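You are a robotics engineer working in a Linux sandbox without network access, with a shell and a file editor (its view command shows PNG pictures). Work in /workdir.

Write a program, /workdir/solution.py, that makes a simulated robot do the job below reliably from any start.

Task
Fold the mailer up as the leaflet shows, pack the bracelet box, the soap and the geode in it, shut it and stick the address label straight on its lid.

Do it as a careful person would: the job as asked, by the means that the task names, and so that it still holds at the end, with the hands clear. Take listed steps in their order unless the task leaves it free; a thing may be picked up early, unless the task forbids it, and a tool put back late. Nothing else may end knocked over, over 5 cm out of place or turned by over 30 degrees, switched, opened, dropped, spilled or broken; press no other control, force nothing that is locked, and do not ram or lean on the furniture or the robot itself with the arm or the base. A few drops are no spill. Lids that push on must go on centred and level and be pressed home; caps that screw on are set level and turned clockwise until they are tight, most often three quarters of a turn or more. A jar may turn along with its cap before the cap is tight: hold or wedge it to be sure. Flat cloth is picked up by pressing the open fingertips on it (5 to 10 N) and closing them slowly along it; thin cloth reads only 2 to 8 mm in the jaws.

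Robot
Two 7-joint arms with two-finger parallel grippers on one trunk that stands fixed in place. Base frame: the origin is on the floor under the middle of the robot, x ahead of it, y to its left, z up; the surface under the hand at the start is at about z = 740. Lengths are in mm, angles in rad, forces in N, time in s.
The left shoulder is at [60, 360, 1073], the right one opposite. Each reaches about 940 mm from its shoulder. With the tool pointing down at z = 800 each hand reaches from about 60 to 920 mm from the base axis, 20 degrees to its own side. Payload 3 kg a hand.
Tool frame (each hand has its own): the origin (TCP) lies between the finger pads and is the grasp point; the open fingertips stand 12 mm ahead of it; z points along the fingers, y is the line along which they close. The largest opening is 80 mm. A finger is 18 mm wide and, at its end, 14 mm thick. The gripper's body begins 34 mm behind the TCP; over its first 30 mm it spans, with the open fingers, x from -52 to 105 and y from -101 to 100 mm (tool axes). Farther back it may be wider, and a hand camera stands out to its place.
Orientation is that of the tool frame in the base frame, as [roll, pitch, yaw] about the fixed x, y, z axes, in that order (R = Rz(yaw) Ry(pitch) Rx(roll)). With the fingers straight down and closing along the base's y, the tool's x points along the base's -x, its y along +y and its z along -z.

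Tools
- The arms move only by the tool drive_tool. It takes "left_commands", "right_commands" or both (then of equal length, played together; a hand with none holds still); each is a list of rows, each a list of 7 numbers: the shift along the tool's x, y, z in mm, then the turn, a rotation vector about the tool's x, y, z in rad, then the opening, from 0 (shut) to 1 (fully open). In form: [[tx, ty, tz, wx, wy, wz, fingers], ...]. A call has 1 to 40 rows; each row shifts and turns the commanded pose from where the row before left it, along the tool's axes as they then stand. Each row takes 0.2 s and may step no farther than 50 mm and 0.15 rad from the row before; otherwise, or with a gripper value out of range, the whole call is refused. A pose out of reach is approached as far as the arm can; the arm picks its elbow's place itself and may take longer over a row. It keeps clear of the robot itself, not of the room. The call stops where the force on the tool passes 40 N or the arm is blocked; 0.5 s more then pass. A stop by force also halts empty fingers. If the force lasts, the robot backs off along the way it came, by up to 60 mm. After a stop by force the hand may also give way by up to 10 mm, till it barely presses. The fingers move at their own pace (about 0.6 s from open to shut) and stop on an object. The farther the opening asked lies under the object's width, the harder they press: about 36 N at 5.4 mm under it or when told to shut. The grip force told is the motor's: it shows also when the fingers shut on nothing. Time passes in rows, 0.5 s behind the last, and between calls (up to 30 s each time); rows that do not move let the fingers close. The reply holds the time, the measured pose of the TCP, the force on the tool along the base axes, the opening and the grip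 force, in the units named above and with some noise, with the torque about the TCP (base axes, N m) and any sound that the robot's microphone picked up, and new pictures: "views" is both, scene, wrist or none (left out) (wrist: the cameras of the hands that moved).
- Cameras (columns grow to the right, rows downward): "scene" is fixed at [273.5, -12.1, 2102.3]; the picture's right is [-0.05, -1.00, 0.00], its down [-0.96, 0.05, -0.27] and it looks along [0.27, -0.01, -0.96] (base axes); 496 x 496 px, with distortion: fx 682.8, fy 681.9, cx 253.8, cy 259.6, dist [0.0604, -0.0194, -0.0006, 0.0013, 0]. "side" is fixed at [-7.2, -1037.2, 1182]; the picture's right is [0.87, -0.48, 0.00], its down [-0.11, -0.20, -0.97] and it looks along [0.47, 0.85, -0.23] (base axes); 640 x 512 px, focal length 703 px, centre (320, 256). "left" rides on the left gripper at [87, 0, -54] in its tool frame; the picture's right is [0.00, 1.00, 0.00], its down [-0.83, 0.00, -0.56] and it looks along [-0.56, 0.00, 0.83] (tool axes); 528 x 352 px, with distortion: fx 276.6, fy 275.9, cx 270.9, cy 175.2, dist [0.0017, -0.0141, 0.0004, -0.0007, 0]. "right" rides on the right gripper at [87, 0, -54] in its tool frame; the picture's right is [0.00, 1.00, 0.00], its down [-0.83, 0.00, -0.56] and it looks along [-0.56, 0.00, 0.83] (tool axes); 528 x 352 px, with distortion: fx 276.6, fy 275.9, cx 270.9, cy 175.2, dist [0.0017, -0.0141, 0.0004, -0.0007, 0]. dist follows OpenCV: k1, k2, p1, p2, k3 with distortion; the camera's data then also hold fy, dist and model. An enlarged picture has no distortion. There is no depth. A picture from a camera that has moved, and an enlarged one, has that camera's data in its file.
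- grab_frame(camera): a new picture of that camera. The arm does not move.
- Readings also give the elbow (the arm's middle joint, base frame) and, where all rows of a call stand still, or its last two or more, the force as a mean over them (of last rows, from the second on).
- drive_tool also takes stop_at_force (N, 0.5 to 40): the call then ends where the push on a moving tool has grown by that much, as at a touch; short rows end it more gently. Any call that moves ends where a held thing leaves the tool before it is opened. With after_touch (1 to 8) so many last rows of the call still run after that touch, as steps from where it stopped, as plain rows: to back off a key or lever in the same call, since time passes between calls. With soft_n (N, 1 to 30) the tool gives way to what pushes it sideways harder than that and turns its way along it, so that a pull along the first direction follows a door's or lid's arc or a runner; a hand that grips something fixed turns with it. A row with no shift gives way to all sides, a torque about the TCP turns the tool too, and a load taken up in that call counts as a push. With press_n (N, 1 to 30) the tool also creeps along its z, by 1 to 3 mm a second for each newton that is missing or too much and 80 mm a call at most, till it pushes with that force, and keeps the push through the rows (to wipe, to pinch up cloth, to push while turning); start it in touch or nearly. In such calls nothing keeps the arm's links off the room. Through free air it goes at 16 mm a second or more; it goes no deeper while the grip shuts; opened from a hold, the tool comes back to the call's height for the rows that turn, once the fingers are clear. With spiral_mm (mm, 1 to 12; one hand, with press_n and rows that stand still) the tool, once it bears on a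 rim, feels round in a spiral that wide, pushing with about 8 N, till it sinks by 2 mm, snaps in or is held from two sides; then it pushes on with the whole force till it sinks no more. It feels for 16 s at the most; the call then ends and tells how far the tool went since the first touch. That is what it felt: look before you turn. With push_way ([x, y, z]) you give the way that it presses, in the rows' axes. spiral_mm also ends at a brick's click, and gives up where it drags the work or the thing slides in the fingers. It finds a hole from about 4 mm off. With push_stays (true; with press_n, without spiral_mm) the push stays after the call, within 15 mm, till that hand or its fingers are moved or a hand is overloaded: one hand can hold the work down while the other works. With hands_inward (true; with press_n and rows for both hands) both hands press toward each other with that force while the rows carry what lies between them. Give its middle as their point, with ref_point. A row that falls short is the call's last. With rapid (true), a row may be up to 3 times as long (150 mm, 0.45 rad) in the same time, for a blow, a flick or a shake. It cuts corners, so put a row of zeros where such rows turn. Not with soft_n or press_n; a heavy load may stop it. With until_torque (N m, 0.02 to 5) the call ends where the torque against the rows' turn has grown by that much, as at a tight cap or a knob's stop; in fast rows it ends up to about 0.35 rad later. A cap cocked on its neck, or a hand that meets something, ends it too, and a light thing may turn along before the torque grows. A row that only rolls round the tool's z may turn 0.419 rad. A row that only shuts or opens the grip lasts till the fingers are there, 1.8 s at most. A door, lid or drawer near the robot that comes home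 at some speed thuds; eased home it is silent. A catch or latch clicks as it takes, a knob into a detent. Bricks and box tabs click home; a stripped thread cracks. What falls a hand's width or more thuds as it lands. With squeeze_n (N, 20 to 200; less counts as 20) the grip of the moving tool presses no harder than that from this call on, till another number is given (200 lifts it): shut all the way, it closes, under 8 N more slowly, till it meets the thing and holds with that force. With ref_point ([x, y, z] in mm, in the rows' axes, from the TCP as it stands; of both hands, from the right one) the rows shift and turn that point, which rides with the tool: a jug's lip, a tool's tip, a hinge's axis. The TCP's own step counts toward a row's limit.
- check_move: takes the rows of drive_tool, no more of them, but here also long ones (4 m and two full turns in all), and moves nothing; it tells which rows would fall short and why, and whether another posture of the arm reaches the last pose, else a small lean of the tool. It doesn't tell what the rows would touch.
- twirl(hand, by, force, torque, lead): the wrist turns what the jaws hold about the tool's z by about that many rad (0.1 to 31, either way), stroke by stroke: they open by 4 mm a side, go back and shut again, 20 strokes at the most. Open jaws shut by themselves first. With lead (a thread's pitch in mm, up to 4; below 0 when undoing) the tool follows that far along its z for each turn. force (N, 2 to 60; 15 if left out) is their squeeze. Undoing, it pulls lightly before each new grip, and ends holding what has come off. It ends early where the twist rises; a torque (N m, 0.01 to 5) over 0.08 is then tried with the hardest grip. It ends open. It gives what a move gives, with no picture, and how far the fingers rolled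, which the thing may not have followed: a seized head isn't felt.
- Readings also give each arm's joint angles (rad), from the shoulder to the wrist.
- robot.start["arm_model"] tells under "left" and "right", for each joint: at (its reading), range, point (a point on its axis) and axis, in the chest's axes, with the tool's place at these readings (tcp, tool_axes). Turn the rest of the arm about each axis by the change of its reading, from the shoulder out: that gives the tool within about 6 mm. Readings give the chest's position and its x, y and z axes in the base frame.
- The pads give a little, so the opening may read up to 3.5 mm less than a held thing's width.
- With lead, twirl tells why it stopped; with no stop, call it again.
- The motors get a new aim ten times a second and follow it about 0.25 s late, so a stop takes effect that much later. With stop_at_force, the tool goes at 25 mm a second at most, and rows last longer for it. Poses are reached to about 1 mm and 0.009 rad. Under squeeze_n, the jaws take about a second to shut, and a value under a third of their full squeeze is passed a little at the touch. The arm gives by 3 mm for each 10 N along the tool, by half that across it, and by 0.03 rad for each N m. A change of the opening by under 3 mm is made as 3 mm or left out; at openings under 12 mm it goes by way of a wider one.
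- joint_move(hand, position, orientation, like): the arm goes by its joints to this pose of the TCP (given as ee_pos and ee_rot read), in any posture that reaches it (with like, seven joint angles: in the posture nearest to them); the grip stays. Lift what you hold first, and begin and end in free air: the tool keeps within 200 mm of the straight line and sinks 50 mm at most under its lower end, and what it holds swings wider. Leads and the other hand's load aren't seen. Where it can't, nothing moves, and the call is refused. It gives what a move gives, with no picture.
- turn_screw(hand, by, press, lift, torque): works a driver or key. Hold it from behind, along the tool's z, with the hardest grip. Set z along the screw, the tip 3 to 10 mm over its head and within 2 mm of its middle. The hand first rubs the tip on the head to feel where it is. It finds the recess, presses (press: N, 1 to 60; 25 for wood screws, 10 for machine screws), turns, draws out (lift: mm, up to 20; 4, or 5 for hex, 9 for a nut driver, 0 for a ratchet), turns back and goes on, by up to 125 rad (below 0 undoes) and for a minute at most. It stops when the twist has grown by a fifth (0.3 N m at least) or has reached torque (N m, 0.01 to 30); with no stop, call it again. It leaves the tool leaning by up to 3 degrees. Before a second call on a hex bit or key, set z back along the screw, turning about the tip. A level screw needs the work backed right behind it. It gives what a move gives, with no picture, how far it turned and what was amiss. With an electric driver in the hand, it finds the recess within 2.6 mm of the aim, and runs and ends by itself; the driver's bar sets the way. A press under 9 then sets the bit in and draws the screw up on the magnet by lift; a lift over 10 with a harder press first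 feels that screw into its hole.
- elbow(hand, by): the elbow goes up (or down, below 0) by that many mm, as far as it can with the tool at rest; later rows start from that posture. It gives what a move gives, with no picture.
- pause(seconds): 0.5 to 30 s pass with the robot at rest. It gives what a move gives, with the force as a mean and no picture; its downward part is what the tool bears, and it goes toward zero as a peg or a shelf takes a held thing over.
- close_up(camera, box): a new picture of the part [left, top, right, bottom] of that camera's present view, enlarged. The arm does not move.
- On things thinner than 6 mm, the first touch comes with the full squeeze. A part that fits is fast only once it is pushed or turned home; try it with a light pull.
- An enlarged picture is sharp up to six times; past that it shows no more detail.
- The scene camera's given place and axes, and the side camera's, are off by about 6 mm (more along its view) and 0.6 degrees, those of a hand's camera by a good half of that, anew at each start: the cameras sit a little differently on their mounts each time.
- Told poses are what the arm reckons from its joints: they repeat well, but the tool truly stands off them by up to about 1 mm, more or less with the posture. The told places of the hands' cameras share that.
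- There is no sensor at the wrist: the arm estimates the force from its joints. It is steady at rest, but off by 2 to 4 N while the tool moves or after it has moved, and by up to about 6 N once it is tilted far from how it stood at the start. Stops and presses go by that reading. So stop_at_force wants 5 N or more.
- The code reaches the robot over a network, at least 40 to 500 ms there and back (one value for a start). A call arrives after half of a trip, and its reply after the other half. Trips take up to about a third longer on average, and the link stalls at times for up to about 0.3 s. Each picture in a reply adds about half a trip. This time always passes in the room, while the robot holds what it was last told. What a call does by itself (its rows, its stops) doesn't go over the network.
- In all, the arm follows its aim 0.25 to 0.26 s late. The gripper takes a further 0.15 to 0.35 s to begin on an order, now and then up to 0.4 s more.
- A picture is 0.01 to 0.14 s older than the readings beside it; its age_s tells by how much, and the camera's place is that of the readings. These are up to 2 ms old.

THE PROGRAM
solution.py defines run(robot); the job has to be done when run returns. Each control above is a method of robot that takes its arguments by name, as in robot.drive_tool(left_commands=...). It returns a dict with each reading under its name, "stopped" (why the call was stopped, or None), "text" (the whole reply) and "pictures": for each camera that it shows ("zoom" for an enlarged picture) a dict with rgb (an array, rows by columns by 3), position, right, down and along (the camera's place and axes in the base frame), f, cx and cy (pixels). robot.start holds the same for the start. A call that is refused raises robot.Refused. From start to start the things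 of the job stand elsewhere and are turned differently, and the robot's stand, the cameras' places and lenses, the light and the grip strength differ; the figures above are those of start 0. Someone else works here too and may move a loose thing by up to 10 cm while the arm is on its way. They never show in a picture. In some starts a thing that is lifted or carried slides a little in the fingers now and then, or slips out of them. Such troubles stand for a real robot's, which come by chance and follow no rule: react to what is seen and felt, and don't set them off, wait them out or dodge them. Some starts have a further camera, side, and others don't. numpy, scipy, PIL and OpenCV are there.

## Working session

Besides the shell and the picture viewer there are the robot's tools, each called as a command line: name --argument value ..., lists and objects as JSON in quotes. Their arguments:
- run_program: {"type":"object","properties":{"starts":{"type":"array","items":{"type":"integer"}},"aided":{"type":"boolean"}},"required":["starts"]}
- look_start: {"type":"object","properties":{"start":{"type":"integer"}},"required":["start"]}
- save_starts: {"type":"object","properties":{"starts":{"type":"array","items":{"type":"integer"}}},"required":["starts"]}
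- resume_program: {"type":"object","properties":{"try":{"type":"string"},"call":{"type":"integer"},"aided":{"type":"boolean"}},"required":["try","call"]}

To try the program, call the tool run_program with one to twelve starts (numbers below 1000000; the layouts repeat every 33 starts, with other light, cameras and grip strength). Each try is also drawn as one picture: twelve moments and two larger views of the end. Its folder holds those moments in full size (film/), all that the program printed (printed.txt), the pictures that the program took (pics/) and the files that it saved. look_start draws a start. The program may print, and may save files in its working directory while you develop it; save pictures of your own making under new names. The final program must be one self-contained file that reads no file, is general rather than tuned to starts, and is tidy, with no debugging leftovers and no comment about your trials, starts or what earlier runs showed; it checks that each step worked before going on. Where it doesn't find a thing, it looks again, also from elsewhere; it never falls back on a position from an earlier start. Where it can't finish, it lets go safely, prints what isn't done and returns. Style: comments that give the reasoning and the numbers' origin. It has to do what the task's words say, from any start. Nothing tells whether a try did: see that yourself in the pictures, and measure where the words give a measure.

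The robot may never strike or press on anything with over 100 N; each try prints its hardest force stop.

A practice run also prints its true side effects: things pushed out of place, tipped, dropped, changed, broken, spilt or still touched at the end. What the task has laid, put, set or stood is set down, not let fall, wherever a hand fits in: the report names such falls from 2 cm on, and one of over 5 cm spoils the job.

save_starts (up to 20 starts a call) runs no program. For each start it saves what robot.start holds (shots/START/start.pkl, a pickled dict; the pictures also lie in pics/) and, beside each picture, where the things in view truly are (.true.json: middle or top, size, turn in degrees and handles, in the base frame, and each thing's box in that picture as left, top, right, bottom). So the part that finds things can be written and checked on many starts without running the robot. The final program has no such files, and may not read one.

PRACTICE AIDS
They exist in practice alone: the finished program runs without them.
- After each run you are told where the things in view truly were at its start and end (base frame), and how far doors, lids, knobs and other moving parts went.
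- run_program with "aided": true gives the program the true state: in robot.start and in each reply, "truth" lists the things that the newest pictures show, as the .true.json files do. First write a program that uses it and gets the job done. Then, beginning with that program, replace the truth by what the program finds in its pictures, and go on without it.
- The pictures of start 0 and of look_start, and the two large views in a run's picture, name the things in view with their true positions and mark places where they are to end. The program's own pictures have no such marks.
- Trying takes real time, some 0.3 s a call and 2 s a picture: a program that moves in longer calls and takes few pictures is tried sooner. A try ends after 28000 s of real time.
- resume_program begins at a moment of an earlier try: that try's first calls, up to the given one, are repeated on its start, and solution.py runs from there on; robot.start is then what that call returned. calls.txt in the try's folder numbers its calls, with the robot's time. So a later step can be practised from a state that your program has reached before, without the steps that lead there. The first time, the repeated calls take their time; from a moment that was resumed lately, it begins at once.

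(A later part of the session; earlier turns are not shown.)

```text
start 174: the program ran to its end; ended at 1401 s after 796 calls; force stops 1, the hardest at 40 N; side effects: none; picture: runs/127_start174/film.png
truly, at the start (base frame, mm): mailer middle [606.0, 107.0, 741.0], turned -63.0 degrees; bracelet box middle [515.0, 383.0, 749.0], turned -169.0 degrees; mailer inside top [610.0, 109.0, 743.0], turned -63.0 degrees; soap middle [705.0, 388.0, 749.0], turned -77.0 degrees; geode middle [608.0, 436.0, 749.0], turned -6.0 degrees; address label middle [578.0, -220.0, 815.0], turned -81.0 degrees; mailer right front ear middle [585.0, -31.0, 741.0], turned to -0.0 degrees (shut 90.0, open 0.0); mailer right outer wall middle [662.0, -2.0, 741.0], turned to -0.0 degrees (shut 90.0, open 0.0); mailer right wall top middle [677.0, -31.0, 741.0], turned to 0.0 degrees (shut 90.0, open 0.0); mailer right inner wall middle [691.0, -60.0, 741.0], turned to 0.0 degrees (shut 90.0, open 0.0); label feeder middle [637.0, -211.0, 777.0], turned -81.0 degrees; mailer front wall middle [533.0, 69.0, 741.0], turned to 0.0 degrees (shut 90.0, open 0.0); mailer right back ear middle [731.0, 43.0, 741.0], turned to 0.0 degrees (shut 90.0, open 0.0); mailer back wall middle [681.0, 145.0, 741.0], turned to -0.0 degrees (shut 90.0, open 0.0); mailer left inner wall middle [522.0, 273.0, 741.0], turned to 0.0 degrees (shut 90.0, open 0.0); mailer right lid wing middle [800.0, 90.0, 741.0], turned to 0.0 degrees (shut 90.0, open 0.0)
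truly, at the end (base frame, mm): mailer middle [541.0, 182.0, 741.0], turned -89.0 degrees; bracelet box middle [541.0, 225.0, 752.0], turned -90.0 degrees; mailer inside top [545.0, 182.0, 743.0], turned -89.0 degrees; soap middle [570.0, 161.0, 752.0], turned -180.0 degrees; geode middle [524.0, 158.0, 752.0], turned -8.0 degrees; address label middle [542.0, 170.0, 799.0], turned -88.0 degrees; mailer left wall top middle [540.0, 272.0, 799.0], turned to 92.1 degrees (shut 90.0, open 0.0); mailer right wall top middle [543.0, 92.0, 800.0], turned to 86.2 degrees (shut 90.0, open 0.0); mailer right front ear middle [513.0, 91.0, 769.0], turned to 89.5 degrees (shut 90.0, open 0.0); mailer left front ear middle [509.0, 271.0, 769.0], turned to 89.5 degrees (shut 90.0, open 0.0); mailer left lid wing middle [541.0, 264.0, 776.0], turned to 88.9 degrees (shut 90.0, open 0.0); mailer right lid wing middle [544.0, 100.0, 776.0], turned to 90.0 degrees (shut 90.0, open 0.0); mailer left outer wall middle [540.0, 275.0, 771.0], turned to 89.5 degrees (shut 90.0, open 0.0); mailer right outer wall middle [543.0, 88.0, 771.0], turned to 89.5 degrees (shut 90.0, open 0.0); mailer right inner wall middle [543.0, 96.0, 771.0], turned to 93.1 degrees (shut 90.0, open 0.0); mailer left inner wall middle [540.0, 268.0, 771.0], turned to 87.2 degrees (shut 90.0, open 0.0)
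truly, parts that move: mailer right front ear turns from 90 (shut) to 0 (open) degrees: -0 at the start, -7.8 to 140.9 on the way, 89.5 at the end; mailer right outer wall turns from 90 (shut) to 0 (open) degrees: -0 at the start, -1.4 to 90.4 on the way, 89.5 at the end; mailer right wall top turns from 90 (shut) to 0 (open) degrees: 0 at the start, -0.3 to 92.1 on the way, 86.2 at the end; mailer right inner wall turns from 90 (shut) to 0 (open) degrees: 0 at the start, 0 to 111.3 on the way, 93.1 at the end; mailer front wall turns from 90 (shut) to 0 (open) degrees: 0 at the start, 0 to 138.6 on the way, 89.4 at the end; mailer right back ear turns from 90 (shut) to 0 (open) degrees: 0 at the start, 0 to 141.5 on the way, 89.5 at the end; mailer back wall turns from 90 (shut) to 0 (open) degrees: -0 at the start, -0 to 132.2 on the way, 91.1 at the end; mailer left inner wall turns from 90 (shut) to 0 (open) degrees: 0 at the start, 0 to 106.8 on the way, 87.2 at the end
clear the ground: the thing slipped out of the fingers
fold the left ears: stopped in row 2 (right hand): the arm was blocked (forearm on the other arm); the commanded pose is now the measured one
pack the geode: the thing slipped out of the fingers
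Done: the mailer is folded, packed, shut and labelled.

start 218: the program ran to its end; ended at 1278 s after 694 calls; force stops 0; side effects: none; picture: runs/127_start218/film.png
truly, at the start (base frame, mm): mailer middle [631.0, 166.0, 742.0], turned -57.0 degrees; bracelet box middle [627.0, 408.0, 749.0], turned 41.0 degrees; mailer inside top [634.0, 168.0, 743.0], turned -57.0 degrees; soap middle [838.0, 294.0, 752.0], turned 30.0 degrees; geode middle [773.0, 400.0, 749.0], turned 62.0 degrees; address label middle [501.0, -211.0, 815.0], turned -96.0 degrees; mailer left inner wall middle [528.0, 322.0, 742.0], turned to -0.0 degrees (shut 90.0, open 0.0); mailer left wall top middle [546.0, 295.0, 742.0], turned to -0.0 degrees (shut 90.0, open 0.0); mailer left outer wall middle [563.0, 268.0, 742.0], turned to -0.0 degrees (shut 90.0, open 0.0); mailer left back ear middle [636.0, 306.0, 742.0], turned to 0.0 degrees (shut 90.0, open 0.0); label feeder middle [560.0, -217.0, 777.0], turned -96.0 degrees; red candle middle [619.0, 704.0, 774.0], turned -90.0 degrees; candle cup middle [522.0, 706.0, 754.0], turned 90.0 degrees; mailer left lid wing middle [712.0, 343.0, 741.0], turned to 0.0 degrees (shut 90.0, open 0.0); mailer front wall middle [562.0, 120.0, 741.0], turned to 0.0 degrees (shut 90.0, open 0.0); mailer left front ear middle [500.0, 216.0, 741.0], turned to -0.0 degrees (shut 90.0, open 0.0)
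truly, at the end (base frame, mm): mailer middle [542.0, 171.0, 741.0], turned -88.0 degrees; bracelet box middle [541.0, 213.0, 752.0], turned 92.0 degrees; mailer inside top [546.0, 171.0, 743.0], turned -88.0 degrees; soap middle [571.0, 150.0, 752.0], turned 2.0 degrees; geode middle [525.0, 146.0, 752.0], turned 23.0 degrees; address label middle [544.0, 159.0, 799.0], turned -86.0 degrees; mailer left wall top middle [538.0, 261.0, 799.0], turned to 93.5 degrees (shut 90.0, open 0.0); mailer right wall top middle [546.0, 81.0, 800.0], turned to 87.6 degrees (shut 90.0, open 0.0); mailer left lid wing middle [539.0, 254.0, 776.0], turned to 89.1 degrees (shut 90.0, open 0.0); mailer left front ear middle [507.0, 260.0, 769.0], turned to 89.5 degrees (shut 90.0, open 0.0); mailer left outer wall middle [538.0, 265.0, 771.0], turned to 89.5 degrees (shut 90.0, open 0.0); mailer right front ear middle [515.0, 80.0, 769.0], turned to 89.5 degrees (shut 90.0, open 0.0); mailer right lid wing middle [546.0, 89.0, 776.0], turned to 88.9 degrees (shut 90.0, open 0.0); mailer left inner wall middle [538.0, 258.0, 771.0], turned to 85.7 degrees (shut 90.0, open 0.0); mailer right outer wall middle [546.0, 78.0, 771.0], turned to 89.5 degrees (shut 90.0, open 0.0); mailer right inner wall middle [545.0, 85.0, 771.0], turned to 91.7 degrees (shut 90.0, open 0.0)
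truly, parts that move: mailer left inner wall turns from 90 (shut) to 0 (open) degrees: -0 at the start, -0 to 106.1 on the way, 85.7 at the end; mailer left wall top turns from 90 (shut) to 0 (open) degrees: -0 at the start, -0.4 to 99.2 on the way, 93.5 at the end; mailer left outer wall turns from 90 (shut) to 0 (open) degrees: -0 at the start, -2.1 to 90.4 on the way, 89.5 at the end; mailer left back ear turns from 90 (shut) to 0 (open) degrees: 0 at the start, 0 to 142.6 on the way, 89.5 at the end; mailer left lid wing turns from 90 (shut) to 0 (open) degrees: 0 at the start, -5.1 to 152 on the way, 89.1 at the end; mailer front wall turns from 90 (shut) to 0 (open) degrees: 0 at the start, 0 to 136.5 on the way, 89.2 at the end; mailer left front ear turns from 90 (shut) to 0 (open) degrees: -0 at the start, -3.7 to 141.5 on the way, 89.5 at the end; mailer back wall turns from 90 (shut) to 0 (open) degrees: 0 at the start, 0 to 134.1 on the way, 91.2 at the end
Done: the mailer is folded, packed, shut and labelled.

start 166: the program ran to its end; ended at 1314 s after 752 calls; force stops 0; side effects: none; picture: runs/127_start166/film.png
truly, at the start (base frame, mm): mailer middle [531.0, 26.0, 741.0], turned -97.0 degrees; bracelet box middle [527.0, 280.0, 751.0], turned 149.0 degrees; mailer inside top [535.0, 26.0, 743.0], turned -97.0 degrees; soap middle [760.0, 242.0, 749.0], turned 47.0 degrees; geode middle [527.0, 407.0, 749.0], turned -61.0 degrees; address label middle [671.0, -230.0, 815.0], turned -121.0 degrees; mailer left inner wall middle [553.0, 212.0, 741.0], turned to -0.0 degrees (shut 90.0, open 0.0); mailer left front ear middle [463.0, 149.0, 741.0], turned to -0.0 degrees (shut 90.0, open 0.0); mailer right back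 ear middle [599.0, -96.0, 741.0], turned to 0.0 degrees (shut 90.0, open 0.0); mailer left wall top middle [549.0, 180.0, 742.0], turned to -0.0 degrees (shut 90.0, open 0.0); mailer right wall top middle [513.0, -128.0, 741.0], turned to 0.0 degrees (shut 90.0, open 0.0); mailer right outer wall middle [516.0, -95.0, 741.0], turned to 0.0 degrees (shut 90.0, open 0.0); mailer right inner wall middle [509.0, -159.0, 741.0], turned to 0.0 degrees (shut 90.0, open 0.0); mailer left outer wall middle [545.0, 148.0, 742.0], turned to 0.0 degrees (shut 90.0, open 0.0); mailer right lid wing middle [683.0, -96.0, 741.0], turned to 0.0 degrees (shut 90.0, open 0.0); label feeder middle [722.0, -260.0, 777.0], turned -121.0 degrees
truly, at the end (base frame, mm): mailer middle [534.0, 97.0, 741.0], turned -90.0 degrees; bracelet box middle [536.0, 139.0, 752.0], turned 89.0 degrees; mailer inside top [538.0, 97.0, 743.0], turned -90.0 degrees; soap middle [563.0, 74.0, 752.0], turned 0.0 degrees; geode middle [517.0, 72.0, 752.0], turned 177.0 degrees; address label middle [534.0, 84.0, 799.0], turned -89.0 degrees; mailer right wall top middle [534.0, 6.0, 800.0], turned to 88.7 degrees (shut 90.0, open 0.0); mailer left wall top middle [534.0, 187.0, 799.0], turned to 91.2 degrees (shut 90.0, open 0.0); mailer right front ear middle [503.0, 7.0, 769.0], turned to 89.5 degrees (shut 90.0, open 0.0); mailer left front ear middle [503.0, 187.0, 769.0], turned to 89.5 degrees (shut 90.0, open 0.0); mailer right lid wing middle [534.0, 14.0, 776.0], turned to 88.9 degrees (shut 90.0, open 0.0); mailer left lid wing middle [535.0, 179.0, 776.0], turned to 88.9 degrees (shut 90.0, open 0.0); mailer right outer wall middle [534.0, 3.0, 771.0], turned to 89.5 degrees (shut 90.0, open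 0.0); mailer left outer wall middle [534.0, 190.0, 771.0], turned to 89.5 degrees (shut 90.0, open 0.0); mailer right inner wall middle [534.0, 10.0, 771.0], turned to 90.6 degrees (shut 90.0, open 0.0); mailer left inner wall middle [534.0, 183.0, 771.0], turned to 88.1 degrees (shut 90.0, open 0.0)
truly, parts that move: mailer left inner wall turns from 90 (shut) to 0 (open) degrees: -0 at the start, -0 to 106.7 on the way, 88.1 at the end; mailer left front ear turns from 90 (shut) to 0 (open) degrees: -0 at the start, -5.6 to 142.1 on the way, 89.5 at the end; mailer right back ear turns from 90 (shut) to 0 (open) degrees: 0 at the start, -1.1 to 140.4 on the way, 89.5 at the end; mailer left wall top turns from 90 (shut) to 0 (open) degrees: -0 at the start, -0.4 to 98.9 on the way, 91.2 at the end; mailer right wall top turns from 90 (shut) to 0 (open) degrees: 0 at the start, -0.3 to 99 on the way, 88.7 at the end; mailer right outer wall turns from 90 (shut) to 0 (open) degrees: 0 at the start, 0 to 90.4 on the way, 89.5 at the end; mailer right inner wall turns from 90 (shut) to 0 (open) degrees: 0 at the start, 0 to 106 on the way, 90.6 at the end; mailer left outer wall turns from 90 (shut) to 0 (open) degrees: 0 at the start, -0.2 to 90.4 on the way, 89.5 at the end
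clear the ground: the thing slipped out of the fingers
Done: the mailer is folded, packed, shut and labelled.

start 171: the program ran to its end; ended at 1213 s after 705 calls; force stops 0; side effects: none; picture: runs/127_start171/film.png
truly, at the start (base frame, mm): mailer middle [565.0, 2.0, 741.0], turned -112.0 degrees; bracelet box middle [594.0, 268.0, 749.0], turned 32.0 degrees; mailer inside top [568.0, 1.0, 743.0], turned -112.0 degrees; soap middle [520.0, 485.0, 749.0], turned -167.0 degrees; geode middle [437.0, 333.0, 749.0], turned -65.0 degrees; address label middle [523.0, -282.0, 815.0], turned -91.0 degrees; mailer right wall top middle [507.0, -141.0, 741.0], turned to 0.0 degrees (shut 90.0, open 0.0); mailer right outer wall middle [519.0, -112.0, 741.0], turned to -0.0 degrees (shut 90.0, open 0.0); mailer right inner wall middle [495.0, -171.0, 741.0], turned to 0.0 degrees (shut 90.0, open 0.0); mailer right back ear middle [598.0, -134.0, 741.0], turned to 0.0 degrees (shut 90.0, open 0.0); mailer right front ear middle [446.0, -73.0, 741.0], turned to -0.0 degrees (shut 90.0, open 0.0); label feeder middle [583.0, -283.0, 777.0], turned -91.0 degrees; mailer back wall middle [642.0, -29.0, 741.0], turned to -0.0 degrees (shut 90.0, open 0.0); mailer right lid wing middle [679.0, -156.0, 741.0], turned to 0.0 degrees (shut 90.0, open 0.0); mailer front wall middle [488.0, 33.0, 741.0], turned to 0.0 degrees (shut 90.0, open 0.0); mailer lid middle [717.0, -60.0, 741.0], turned to -0.0 degrees (shut 90.0, open 0.0)
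truly, at the end (base frame, mm): mailer middle [529.0, 111.0, 741.0], turned -90.0 degrees; bracelet box middle [529.0, 155.0, 752.0], turned 90.0 degrees; mailer inside top [533.0, 111.0, 743.0], turned -90.0 degrees; soap middle [558.0, 91.0, 752.0], turned -180.0 degrees; geode middle [513.0, 88.0, 752.0], turned 166.0 degrees; address label middle [530.0, 100.0, 799.0], turned -89.0 degrees; mailer left wall top middle [528.0, 202.0, 799.0], turned to 90.8 degrees (shut 90.0, open 0.0); mailer right wall top middle [530.0, 21.0, 799.0], turned to 90.5 degrees (shut 90.0, open 0.0); mailer right front ear middle [499.0, 21.0, 769.0], turned to 89.5 degrees (shut 90.0, open 0.0); mailer left front ear middle [498.0, 201.0, 769.0], turned to 89.5 degrees (shut 90.0, open 0.0); mailer right lid wing middle [530.0, 29.0, 776.0], turned to 88.9 degrees (shut 90.0, open 0.0); mailer left lid wing middle [529.0, 194.0, 776.0], turned to 88.9 degrees (shut 90.0, open 0.0); mailer right outer wall middle [530.0, 18.0, 771.0], turned to 89.5 degrees (shut 90.0, open 0.0); mailer left outer wall middle [528.0, 205.0, 771.0], turned to 89.5 degrees (shut 90.0, open 0.0); mailer right inner wall middle [530.0, 25.0, 771.0], turned to 88.8 degrees (shut 90.0, open 0.0); mailer left inner wall middle [528.0, 198.0, 771.0], turned to 88.5 degrees (shut 90.0, open 0.0)
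truly, parts that move: mailer right wall top turns from 90 (shut) to 0 (open) degrees: 0 at the start, -0.3 to 99 on the way, 90.5 at the end; mailer right outer wall turns from 90 (shut) to 0 (open) degrees: -0 at the start, -0 to 90.4 on the way, 89.5 at the end; mailer right inner wall turns from 90 (shut) to 0 (open) degrees: 0 at the start, 0 to 104.7 on the way, 88.8 at the end; mailer right back ear turns from 90 (shut) to 0 (open) degrees: 0 at the start, 0 to 140.4 on the way, 89.5 at the end; mailer right front ear turns from 90 (shut) to 0 (open) degrees: -0 at the start, -7.8 to 141.3 on the way, 89.5 at the end; mailer back wall turns from 90 (shut) to 0 (open) degrees: -0 at the start, -0 to 131.9 on the way, 91.1 at the end; mailer right lid wing turns from 90 (shut) to 0 (open) degrees: 0 at the start, 0 to 149.8 on the way, 88.9 at the end; mailer front wall turns from 90 (shut) to 0 (open) degrees: 0 at the start, 0 to 138.6 on the way, 89.4 at the end
Done: the mailer is folded, packed, shut and labelled.

start 173: the program ran to its end; ended at 1320 s after 738 calls; force stops 0; side effects: none; picture: runs/127_start173/film.png
truly, at the start (base frame, mm): mailer middle [670.0, -34.0, 742.0], turned 10.0 degrees; bracelet box middle [496.0, 378.0, 749.0], turned -161.0 degrees; mailer inside top [669.0, -30.0, 743.0], turned 10.0 degrees; soap middle [595.0, 311.0, 749.0], turned -37.0 degrees; geode middle [727.0, 355.0, 749.0], turned -80.0 degrees; address label middle [522.0, -299.0, 815.0], turned -102.0 degrees; label feeder middle [580.0, -311.0, 777.0], turned -102.0 degrees; mailer left front ear middle [573.0, -134.0, 742.0], turned to -0.0 degrees (shut 90.0, open 0.0); mailer front wall middle [685.0, -115.0, 742.0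], turned to -0.0 degrees (shut 90.0, open 0.0); mailer tuck flap middle [626.0, 205.0, 741.0], turned to 0.0 degrees (shut 90.0, open 0.0); mailer left lid wing middle [539.0, 110.0, 742.0], turned to -0.0 degrees (shut 90.0, open 0.0); mailer left outer wall middle [549.0, -56.0, 742.0], turned to -0.0 degrees (shut 90.0, open 0.0); mailer left wall top middle [518.0, -62.0, 742.0], turned to -0.0 degrees (shut 90.0, open 0.0); mailer right front ear middle [796.0, -93.0, 742.0], turned to -0.0 degrees (shut 90.0, open 0.0); mailer left inner wall middle [486.0, -67.0, 742.0], turned to -0.0 degrees (shut 90.0, open 0.0); mailer lid middle [640.0, 128.0, 742.0], turned to 0.0 degrees (shut 90.0, open 0.0)
truly, at the end (base frame, mm): mailer middle [587.0, 72.0, 741.0], turned -89.0 degrees; bracelet box middle [587.0, 114.0, 752.0], turned -89.0 degrees; mailer inside top [591.0, 72.0, 743.0], turned -89.0 degrees; soap middle [614.0, 50.0, 752.0], turned -179.0 degrees; geode middle [568.0, 46.0, 752.0], turned 178.0 degrees; address label middle [586.0, 60.0, 799.0], turned -88.0 degrees; mailer left wall top middle [585.0, 162.0, 799.0], turned to 92.3 degrees (shut 90.0, open 0.0); mailer right wall top middle [588.0, -19.0, 800.0], turned to 88.5 degrees (shut 90.0, open 0.0); mailer left front ear middle [555.0, 161.0, 769.0], turned to 89.5 degrees (shut 90.0, open 0.0); mailer left lid wing middle [586.0, 154.0, 776.0], turned to 88.9 degrees (shut 90.0, open 0.0); mailer right front ear middle [557.0, -19.0, 769.0], turned to 89.5 degrees (shut 90.0, open 0.0); mailer left outer wall middle [585.0, 165.0, 771.0], turned to 89.5 degrees (shut 90.0, open 0.0); mailer right lid wing middle [589.0, -11.0, 776.0], turned to 88.9 degrees (shut 90.0, open 0.0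); mailer right outer wall middle [588.0, -22.0, 771.0], turned to 89.5 degrees (shut 90.0, open 0.0); mailer left inner wall middle [585.0, 158.0, 771.0], turned to 86.9 degrees (shut 90.0, open 0.0); mailer right inner wall middle [588.0, -15.0, 771.0], turned to 90.8 degrees (shut 90.0, open 0.0)
truly, parts that move: mailer left front ear turns from 90 (shut) to 0 (open) degrees: -0 at the start, -5 to 141.2 on the way, 89.5 at the end; mailer front wall turns from 90 (shut) to 0 (open) degrees: -0 at the start, -0 to 137.2 on the way, 89.4 at the end; mailer tuck flap turns from 90 (shut) to 0 (open) degrees: 0 at the start, 0 to 145.2 on the way, 88 at the end; mailer left lid wing turns from 90 (shut) to 0 (open) degrees: -0 at the start, -5.1 to 150.9 on the way, 88.9 at the end; mailer left outer wall turns from 90 (shut) to 0 (open) degrees: -0 at the start, -1 to 90.4 on the way, 89.5 at the end; mailer left wall top turns from 90 (shut) to 0 (open) degrees: -0 at the start, -0.4 to 98.8 on the way, 92.3 at the end; mailer right front ear turns from 90 (shut) to 0 (open) degrees: -0 at the start, -5 to 142.7 on the way, 89.5 at the end; mailer left inner wall turns from 90 (shut) to 0 (open) degrees: -0 at the start, -0 to 106.8 on the way, 86.9 at the end
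pack the geode: the thing slipped out of the fingers
Done: the mailer is folded, packed, shut and labelled.

start 176: the program ran to its end; ended at 1309 s after 698 calls; force stops 0; side effects: none; picture: runs/127_start176/film.png
truly, at the start (base frame, mm): mailer middle [619.0, -85.0, 742.0], turned -68.0 degrees; bracelet box middle [567.0, 256.0, 749.0], turned 58.0 degrees; mailer inside top [623.0, -84.0, 743.0], turned -68.0 degrees; soap middle [716.0, 211.0, 749.0], turned -117.0 degrees; geode middle [792.0, 308.0, 749.0], turned 87.0 degrees; address label middle [495.0, -317.0, 815.0], turned -96.0 degrees; label feeder middle [555.0, -322.0, 777.0], turned -96.0 degrees; mailer right front ear middle [586.0, -221.0, 742.0], turned to -0.0 degrees (shut 90.0, open 0.0); mailer right outer wall middle [665.0, -199.0, 742.0], turned to -0.0 degrees (shut 90.0, open 0.0); mailer right wall top middle [678.0, -229.0, 742.0], turned to -0.0 degrees (shut 90.0, open 0.0); mailer right inner wall middle [689.0, -258.0, 742.0], turned to -0.0 degrees (shut 90.0, open 0.0); mailer front wall middle [543.0, -116.0, 742.0], turned to -0.0 degrees (shut 90.0, open 0.0); mailer right back ear middle [738.0, -160.0, 742.0], turned to -0.0 degrees (shut 90.0, open 0.0); mailer back wall middle [696.0, -54.0, 742.0], turned to -0.0 degrees (shut 90.0, open 0.0); mailer left front ear middle [501.0, -11.0, 742.0], turned to -0.0 degrees (shut 90.0, open 0.0); mailer right lid wing middle [811.0, -119.0, 742.0], turned to -0.0 degrees (shut 90.0, open 0.0)
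truly, at the end (base frame, mm): mailer middle [584.0, 53.0, 741.0], turned -90.0 degrees; bracelet box middle [584.0, 94.0, 752.0], turned 89.0 degrees; mailer inside top [588.0, 53.0, 743.0], turned -90.0 degrees; soap middle [610.0, 31.0, 752.0], turned 178.0 degrees; geode middle [562.0, 28.0, 752.0], turned 169.0 degrees; address label middle [584.0, 40.0, 799.0], turned -90.0 degrees; mailer right wall top middle [583.0, -37.0, 800.0], turned to 87.7 degrees (shut 90.0, open 0.0); mailer left wall top middle [585.0, 143.0, 799.0], turned to 92.4 degrees (shut 90.0, open 0.0); mailer right front ear middle [552.0, -37.0, 769.0], turned to 89.5 degrees (shut 90.0, open 0.0); mailer left front ear middle [554.0, 143.0, 769.0], turned to 89.5 degrees (shut 90.0, open 0.0); mailer right lid wing middle [584.0, -29.0, 776.0], turned to 88.9 degrees (shut 90.0, open 0.0); mailer left lid wing middle [585.0, 135.0, 776.0], turned to 88.9 degrees (shut 90.0, open 0.0); mailer right outer wall middle [583.0, -40.0, 771.0], turned to 89.5 degrees (shut 90.0, open 0.0); mailer left outer wall middle [585.0, 147.0, 771.0], turned to 89.5 degrees (shut 90.0, open 0.0); mailer right inner wall middle [583.0, -33.0, 771.0], turned to 91.5 degrees (shut 90.0, open 0.0); mailer left inner wall middle [585.0, 139.0, 771.0], turned to 86.9 degrees (shut 90.0, open 0.0)
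truly, parts that move: mailer right front ear turns from 90 (shut) to 0 (open) degrees: -0 at the start, -6.6 to 142.8 on the way, 89.5 at the end; mailer right outer wall turns from 90 (shut) to 0 (open) degrees: -0 at the start, -0 to 90.4 on the way, 89.5 at the end; mailer right wall top turns from 90 (shut) to 0 (open) degrees: -0 at the start, -0.3 to 99.3 on the way, 87.7 at the end; mailer right inner wall turns from 90 (shut) to 0 (open) degrees: -0 at the start, -0 to 109.8 on the way, 91.5 at the end; mailer front wall turns from 90 (shut) to 0 (open) degrees: -0 at the start, -0 to 138 on the way, 89.4 at the end; mailer right back ear turns from 90 (shut) to 0 (open) degrees: -0 at the start, -0 to 141.2 on the way, 89.5 at the end; mailer back wall turns from 90 (shut) to 0 (open) degrees: -0 at the start, -0 to 132.7 on the way, 91.1 at the end; mailer left front ear turns from 90 (shut) to 0 (open) degrees: -0 at the start, -6.6 to 141.3 on the way, 89.5 at the end
Done: the mailer is folded, packed, shut and labelled.

start 179: the program ran to its end; ended at 1282 s after 751 calls; force stops 1, the hardest at 40 N; side effects: none; picture: runs/127_start179/film.png
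truly, at the start (base frame, mm): mailer middle [532.0, 33.0, 741.0], turned -125.0 degrees; bracelet box middle [426.0, 318.0, 749.0], turned -32.0 degrees; mailer inside top [535.0, 31.0, 743.0], turned -125.0 degrees; soap middle [699.0, 266.0, 749.0], turned 179.0 degrees; geode middle [547.0, 364.0, 749.0], turned -111.0 degrees; address label middle [412.0, -292.0, 815.0], turned -77.0 degrees; mailer right lid wing middle [607.0, -146.0, 741.0], turned to 0.0 degrees (shut 90.0, open 0.0); mailer tuck flap middle [729.0, -107.0, 741.0], turned to -0.0 degrees (shut 90.0, open 0.0); mailer lid middle [666.0, -62.0, 741.0], turned to -0.0 degrees (shut 90.0, open 0.0); mailer right back ear middle [533.0, -106.0, 741.0], turned to 0.0 degrees (shut 90.0, open 0.0); mailer back wall middle [600.0, -15.0, 741.0], turned to -0.0 degrees (shut 90.0, open 0.0); label feeder middle [470.0, -278.0, 777.0], turned -77.0 degrees; mailer left lid wing middle [726.0, 22.0, 741.0], turned to 0.0 degrees (shut 90.0, open 0.0); mailer right outer wall middle [461.0, -67.0, 741.0], turned to -0.0 degrees (shut 90.0, open 0.0); mailer right wall top middle [442.0, -93.0, 741.0], turned to 0.0 degrees (shut 90.0, open 0.0); mailer left back ear middle [664.0, 79.0, 741.0], turned to 0.0 degrees (shut 90.0, open 0.0)
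truly, at the end (base frame, mm): mailer middle [536.0, 113.0, 741.0], turned -90.0 degrees; bracelet box middle [537.0, 156.0, 752.0], turned -90.0 degrees; mailer inside top [540.0, 113.0, 743.0], turned -90.0 degrees; soap middle [564.0, 91.0, 752.0], turned 180.0 degrees; geode middle [515.0, 89.0, 752.0], turned 171.0 degrees; address label middle [536.0, 100.0, 799.0], turned -89.0 degrees; mailer right wall top middle [537.0, 23.0, 800.0], turned to 87.1 degrees (shut 90.0, open 0.0); mailer left wall top middle [536.0, 203.0, 799.0], turned to 91.5 degrees (shut 90.0, open 0.0); mailer right front ear middle [506.0, 23.0, 769.0], turned to 89.5 degrees (shut 90.0, open 0.0); mailer left front ear middle [505.0, 203.0, 769.0], turned to 89.5 degrees (shut 90.0, open 0.0); mailer right lid wing middle [538.0, 31.0, 776.0], turned to 89.0 degrees (shut 90.0, open 0.0); mailer left lid wing middle [537.0, 196.0, 776.0], turned to 88.9 degrees (shut 90.0, open 0.0); mailer right outer wall middle [537.0, 20.0, 771.0], turned to 89.5 degrees (shut 90.0, open 0.0); mailer left outer wall middle [536.0, 207.0, 771.0], turned to 89.5 degrees (shut 90.0, open 0.0); mailer right inner wall middle [537.0, 27.0, 771.0], turned to 92.2 degrees (shut 90.0, open 0.0); mailer left inner wall middle [536.0, 200.0, 771.0], turned to 87.8 degrees (shut 90.0, open 0.0)
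truly, parts that move: mailer right lid wing turns from 90 (shut) to 0 (open) degrees: 0 at the start, 0 to 150.3 on the way, 89 at the end; mailer tuck flap turns from 90 (shut) to 0 (open) degrees: -0 at the start, -0 to 144.5 on the way, 88 at the end; mailer lid turns from 90 (shut) to 0 (open) degrees: -0 at the start, -40.9 to 91.5 on the way, 91.5 at the end; mailer right back ear turns from 90 (shut) to 0 (open) degrees: 0 at the start, 0 to 140.7 on the way, 89.5 at the end; mailer back wall turns from 90 (shut) to 0 (open) degrees: -0 at the start, -0 to 131.7 on the way, 91.1 at the end; mailer left lid wing turns from 90 (shut) to 0 (open) degrees: 0 at the start, -5.4 to 151.2 on the way, 88.9 at the end; mailer right outer wall turns from 90 (shut) to 0 (open) degrees: -0 at the start, -0.1 to 90.5 on the way, 89.5 at the end; mailer right wall top turns from 90 (shut) to 0 (open) degrees: 0 at the start, -0.3 to 98.5 on the way, 87.1 at the end
clear the ground: the thing slipped out of the fingers
Done: the mailer is folded, packed, shut and labelled.

start 187: the program ran to its end; ended at 1227 s after 731 calls; force stops 0; side effects: none; picture: runs/127_start187/film.png
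truly, at the start (base frame, mm): mailer middle [567.0, 57.0, 741.0], turned -94.0 degrees; bracelet box middle [521.0, 410.0, 749.0], turned 139.0 degrees; mailer inside top [571.0, 57.0, 743.0], turned -94.0 degrees; soap middle [547.0, 292.0, 751.0], turned -87.0 degrees; geode middle [665.0, 268.0, 749.0], turned 27.0 degrees; address label middle [462.0, -374.0, 815.0], turned -52.0 degrees; mailer right inner wall middle [554.0, -129.0, 741.0], turned to 0.0 degrees (shut 90.0, open 0.0); mailer right wall top middle [557.0, -98.0, 741.0], turned to 0.0 degrees (shut 90.0, open 0.0); mailer right back ear middle [641.0, -62.0, 741.0], turned to 0.0 degrees (shut 90.0, open 0.0); mailer right outer wall middle [559.0, -65.0, 741.0], turned to 0.0 degrees (shut 90.0, open 0.0); mailer right lid wing middle [725.0, -58.0, 741.0], turned to 0.0 degrees (shut 90.0, open 0.0); mailer right front ear middle [478.0, -51.0, 741.0], turned to -0.0 degrees (shut 90.0, open 0.0); mailer left inner wall middle [580.0, 243.0, 741.0], turned to -0.0 degrees (shut 90.0, open 0.0); label feeder middle [509.0, -337.0, 777.0], turned -52.0 degrees; red candle middle [569.0, 604.0, 774.0], turned -90.0 degrees; mailer back wall middle [650.0, 51.0, 741.0], turned to -0.0 degrees (shut 90.0, open 0.0)
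truly, at the end (base frame, mm): mailer middle [601.0, 43.0, 741.0], turned -88.0 degrees; bracelet box middle [599.0, 86.0, 752.0], turned 92.0 degrees; mailer inside top [605.0, 44.0, 743.0], turned -88.0 degrees; soap middle [628.0, 24.0, 752.0], turned -180.0 degrees; geode middle [582.0, 20.0, 752.0], turned 17.0 degrees; address label middle [601.0, 31.0, 799.0], turned -87.0 degrees; mailer left wall top middle [598.0, 134.0, 800.0], turned to 89.5 degrees (shut 90.0, open 0.0); mailer right wall top middle [605.0, -47.0, 800.0], turned to 88.1 degrees (shut 90.0, open 0.0); mailer left lid wing middle [599.0, 126.0, 776.0], turned to 88.9 degrees (shut 90.0, open 0.0); mailer left front ear middle [567.0, 132.0, 769.0], turned to 89.5 degrees (shut 90.0, open 0.0); mailer right front ear middle [574.0, -48.0, 769.0], turned to 89.5 degrees (shut 90.0, open 0.0); mailer left outer wall middle [598.0, 137.0, 771.0], turned to 89.5 degrees (shut 90.0, open 0.0); mailer right lid wing middle [605.0, -39.0, 776.0], turned to 88.9 degrees (shut 90.0, open 0.0); mailer left inner wall middle [598.0, 130.0, 771.0], turned to 89.8 degrees (shut 90.0, open 0.0); mailer right outer wall middle [605.0, -50.0, 771.0], turned to 89.5 degrees (shut 90.0, open 0.0); mailer right inner wall middle [604.0, -43.0, 771.0], turned to 91.2 degrees (shut 90.0, open 0.0)
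truly, parts that move: mailer right inner wall turns from 90 (shut) to 0 (open) degrees: 0 at the start, 0 to 111.8 on the way, 91.2 at the end; mailer right wall top turns from 90 (shut) to 0 (open) degrees: 0 at the start, -0.3 to 99.1 on the way, 88.1 at the end; mailer right back ear turns from 90 (shut) to 0 (open) degrees: 0 at the start, 0 to 141.3 on the way, 89.5 at the end; mailer right outer wall turns from 90 (shut) to 0 (open) degrees: 0 at the start, -0.1 to 90.4 on the way, 89.5 at the end; mailer right lid wing turns from 90 (shut) to 0 (open) degrees: 0 at the start, 0 to 150.8 on the way, 88.9 at the end; mailer right front ear turns from 90 (shut) to 0 (open) degrees: -0 at the start, -5.5 to 141.6 on the way, 89.5 at the end; mailer left inner wall turns from 90 (shut) to 0 (open) degrees: -0 at the start, -0 to 107.1 on the way, 89.8 at the end; mailer back wall turns from 90 (shut) to 0 (open) degrees: -0 at the start, -0 to 131.4 on the way, 91.1 at the end
pack the geode: the thing slipped out of the fingers
Done: the mailer is folded, packed, shut and labelled.

start 190: the program ran to its end; ended at 1344 s after 772 calls; force stops 1, the hardest at 40 N; side effects: none; picture: runs/127_start190/film.png
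truly, at the start (base frame, mm): mailer middle [458.0, -10.0, 742.0], turned -128.0 degrees; bracelet box middle [363.0, 339.0, 749.0], turned 18.0 degrees; mailer inside top [461.0, -12.0, 743.0], turned -128.0 degrees; soap middle [678.0, 131.0, 749.0], turned 31.0 degrees; geode middle [525.0, 234.0, 749.0], turned -88.0 degrees; address label middle [527.0, -385.0, 815.0], turned -56.0 degrees; mailer right lid wing middle [524.0, -193.0, 742.0], turned to -0.0 degrees (shut 90.0, open 0.0); mailer right back ear middle [452.0, -149.0, 742.0], turned to -0.0 degrees (shut 90.0, open 0.0); mailer lid middle [587.0, -111.0, 742.0], turned to 0.0 degrees (shut 90.0, open 0.0); label feeder middle [577.0, -351.0, 777.0], turned -56.0 degrees; mailer back wall middle [523.0, -61.0, 742.0], turned to -0.0 degrees (shut 90.0, open 0.0); mailer tuck flap middle [648.0, -159.0, 741.0], turned to 0.0 degrees (shut 90.0, open 0.0); mailer right outer wall middle [382.0, -106.0, 742.0], turned to -0.0 degrees (shut 90.0, open 0.0); mailer left front ear middle [463.0, 130.0, 742.0], turned to -0.0 degrees (shut 90.0, open 0.0); mailer right wall top middle [362.0, -132.0, 742.0], turned to -0.0 degrees (shut 90.0, open 0.0); mailer right inner wall middle [343.0, -157.0, 742.0], turned to -0.0 degrees (shut 90.0, open 0.0)
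truly, at the end (base frame, mm): mailer middle [535.0, 60.0, 741.0], turned -91.0 degrees; bracelet box middle [533.0, 100.0, 752.0], turned 90.0 degrees; mailer inside top [539.0, 60.0, 743.0], turned -91.0 degrees; soap middle [562.0, 36.0, 752.0], turned 0.0 degrees; geode middle [513.0, 32.0, 752.0], turned -161.0 degrees; address label middle [536.0, 48.0, 799.0], turned -90.0 degrees; mailer right wall top middle [535.0, -31.0, 800.0], turned to 88.6 degrees (shut 90.0, open 0.0); mailer left wall top middle [536.0, 150.0, 799.0], turned to 91.9 degrees (shut 90.0, open 0.0); mailer right front ear middle [504.0, -30.0, 769.0], turned to 89.5 degrees (shut 90.0, open 0.0); mailer right lid wing middle [535.0, -23.0, 776.0], turned to 88.9 degrees (shut 90.0, open 0.0); mailer right outer wall middle [535.0, -34.0, 771.0], turned to 89.5 degrees (shut 90.0, open 0.0); mailer right inner wall middle [535.0, -27.0, 771.0], turned to 90.7 degrees (shut 90.0, open 0.0); mailer left front ear middle [506.0, 150.0, 769.0], turned to 89.5 degrees (shut 90.0, open 0.0); mailer left lid wing middle [537.0, 142.0, 776.0], turned to 88.9 degrees (shut 90.0, open 0.0); mailer left outer wall middle [536.0, 153.0, 771.0], turned to 89.5 degrees (shut 90.0, open 0.0); mailer left inner wall middle [536.0, 146.0, 771.0], turned to 87.4 degrees (shut 90.0, open 0.0)
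truly, parts that move: mailer right lid wing turns from 90 (shut) to 0 (open) degrees: -0 at the start, -0 to 148.4 on the way, 88.9 at the end; mailer right back ear turns from 90 (shut) to 0 (open) degrees: -0 at the start, -0.9 to 139.5 on the way, 89.5 at the end; mailer lid turns from 90 (shut) to 0 (open) degrees: 0 at the start, -43 to 91.5 on the way, 91.1 at the end; mailer back wall turns from 90 (shut) to 0 (open) degrees: -0 at the start, -0 to 134.7 on the way, 91.1 at the end; mailer tuck flap turns from 90 (shut) to 0 (open) degrees: 0 at the start, 0 to 145.2 on the way, 88.1 at the end; mailer right outer wall turns from 90 (shut) to 0 (open) degrees: -0 at the start, -0 to 90.5 on the way, 89.5 at the end; mailer left front ear turns from 90 (shut) to 0 (open) degrees: -0 at the start, -5.3 to 141.6 on the way, 89.5 at the end; mailer right wall top turns from 90 (shut) to 0 (open) degrees: -0 at the start, -0.4 to 98.2 on the way, 88.6 at the end
fold the right ears: a hand did not reach its place
Done: the mailer is folded, packed, shut and labelled.
```

```bash
cd /workdir && cmp solution.py dev/final_v4.py && echo same && wc -l solution.py && python3 -c "import ast;ast.parse(open('solution.py').read())" && cat dev/mont.py && for s in 185 186 191 174 218 166 171 173 176 179 187 190; do ls runs/127_start$s/pics/*zoom*.png | tail -1; done; ls runs/127_start185; ls runs | tail -20
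```

```text
same
2267 solution.py
import sys
from PIL import Image
# usage: mont.py out cols scale files...
out,cols,sc=sys.argv[1],int(sys.argv[2]),float(sys.argv[3])
ims=[Image.open(f).convert('RGB') for f in sys.argv[4:]]
ims=[i.resize((int(i.width*sc),int(i.height*sc)),Image.LANCZOS) for i in ims]
w=max(i.width for i in ims); h=max(i.height for i in ims)
W=Image.new('RGB',(w*cols,h*((len(ims)+cols-1)//cols)))
for k,im in enumerate(ims): W.paste(im,((k%cols)*w,(k//cols)*h))
W.save(out)
runs/127_start185/pics/738_zoom.png
runs/127_start186/pics/776_zoom.png
runs/127_start191/pics/781_zoom.png
runs/127_start174/pics/855_zoom.png
runs/127_start218/pics/751_zoom.png
runs/127_start166/pics/810_zoom.png
runs/127_start171/pics/761_zoom.png
runs/127_start173/pics/796_zoom.png
runs/127_start176/pics/755_zoom.png
runs/127_start179/pics/805_zoom.png
runs/127_start187/pics/785_zoom.png
runs/127_start190/pics/828_zoom.png
calls.txt
film
film.png
pics
printed.txt
solution.py
125_start155
125_start157
125_start158
125_start160
125_start161
125_start163
126_start152
126_start157
127_start166
127_start171
127_start173
127_start174
127_start176
127_start179
127_start185
127_start186
127_start187
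127_start190
127_start191
127_start218
```

```bash
cd /workdir && for s in 185 186 191 174 218 166 171 173 176 179 187 190; do echo "== $s"; tail -n 12 runs/127_start$s/printed.txt | cut -c1-260; done; grep -nE "open\(|pickle|truth|imwrite|\.save\(|np\.load" solution.py
```

```text
== 185
Done: the mailer is folded, packed, shut and labelled.
== 186
Done: the mailer is folded, packed, shut and labelled.
== 191
clear the ground: the thing slipped out of the fingers
Done: the mailer is folded, packed, shut and labelled.
== 174
clear the ground: the thing slipped out of the fingers
fold the left ears: stopped in row 2 (right hand): the arm was blocked (forearm on the other arm); the commanded pose is now the measured one
pack the geode: the thing slipped out of the fingers
Done: the mailer is folded, packed, shut and labelled.
== 218
Done: the mailer is folded, packed, shut and labelled.
== 166
clear the ground: the thing slipped out of the fingers
Done: the mailer is folded, packed, shut and labelled.
== 171
Done: the mailer is folded, packed, shut and labelled.
== 173
pack the geode: the thing slipped out of the fingers
Done: the mailer is folded, packed, shut and labelled.
== 176
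Done: the mailer is folded, packed, shut and labelled.
== 179
clear the ground: the thing slipped out of the fingers
Done: the mailer is folded, packed, shut and labelled.
== 187
pack the geode: the thing slipped out of the fingers
Done: the mailer is folded, packed, shut and labelled.
== 190
fold the right ears: a hand did not reach its place
Done: the mailer is folded, packed, shut and labelled.
```

```bash
cd /workdir && cmp solution.py runs/127_start185/solution.py && echo "same as tried" ; python3 dev/mont.py /tmp/end127.png 4 0.6 $(for s in 185 186 191 174 218 166 171 173 176 179 187 190; do ls runs/127_start$s/pics/*zoom*.png | tail -1; done); python3 -c "from PIL import Image; print(Image.open('/tmp/end127.png').size)"
```

```text
same as tried
(1188, 891)
```

View /tmp/end127.png

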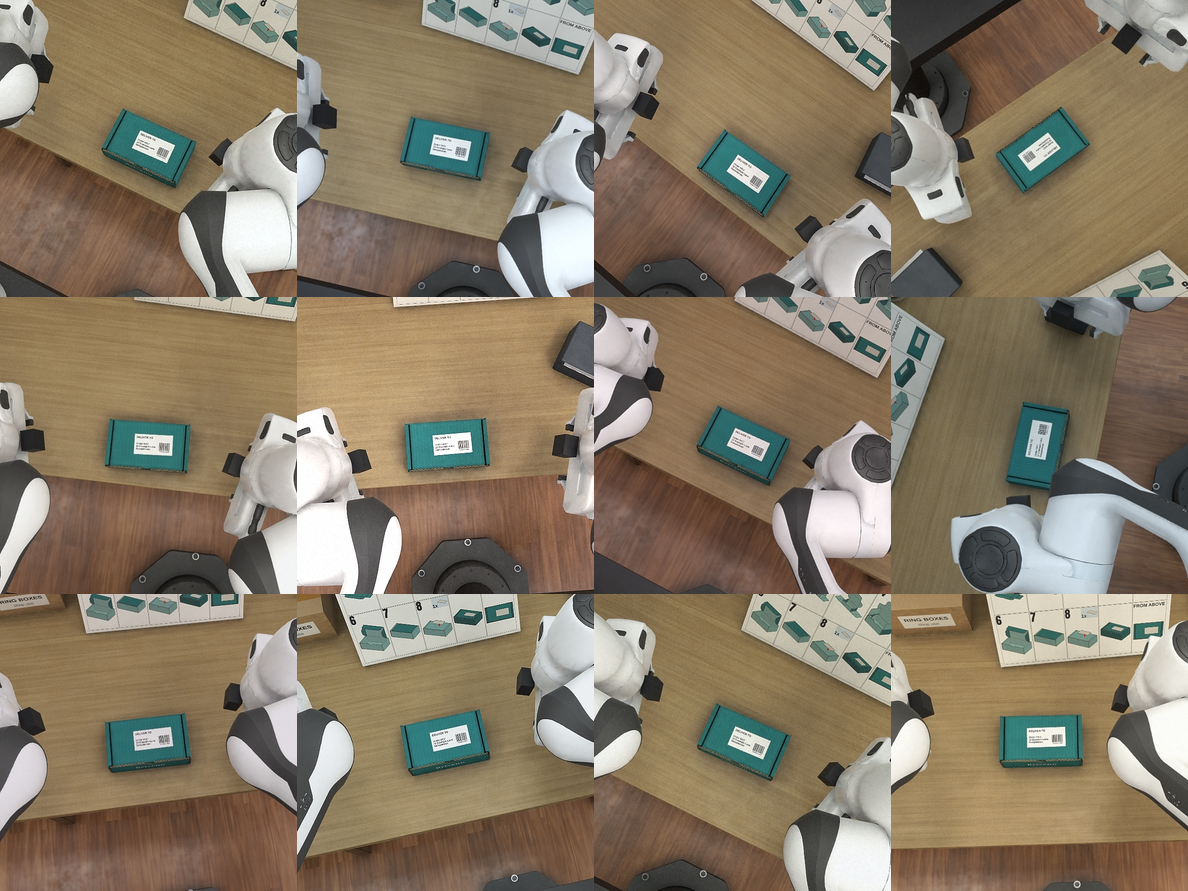

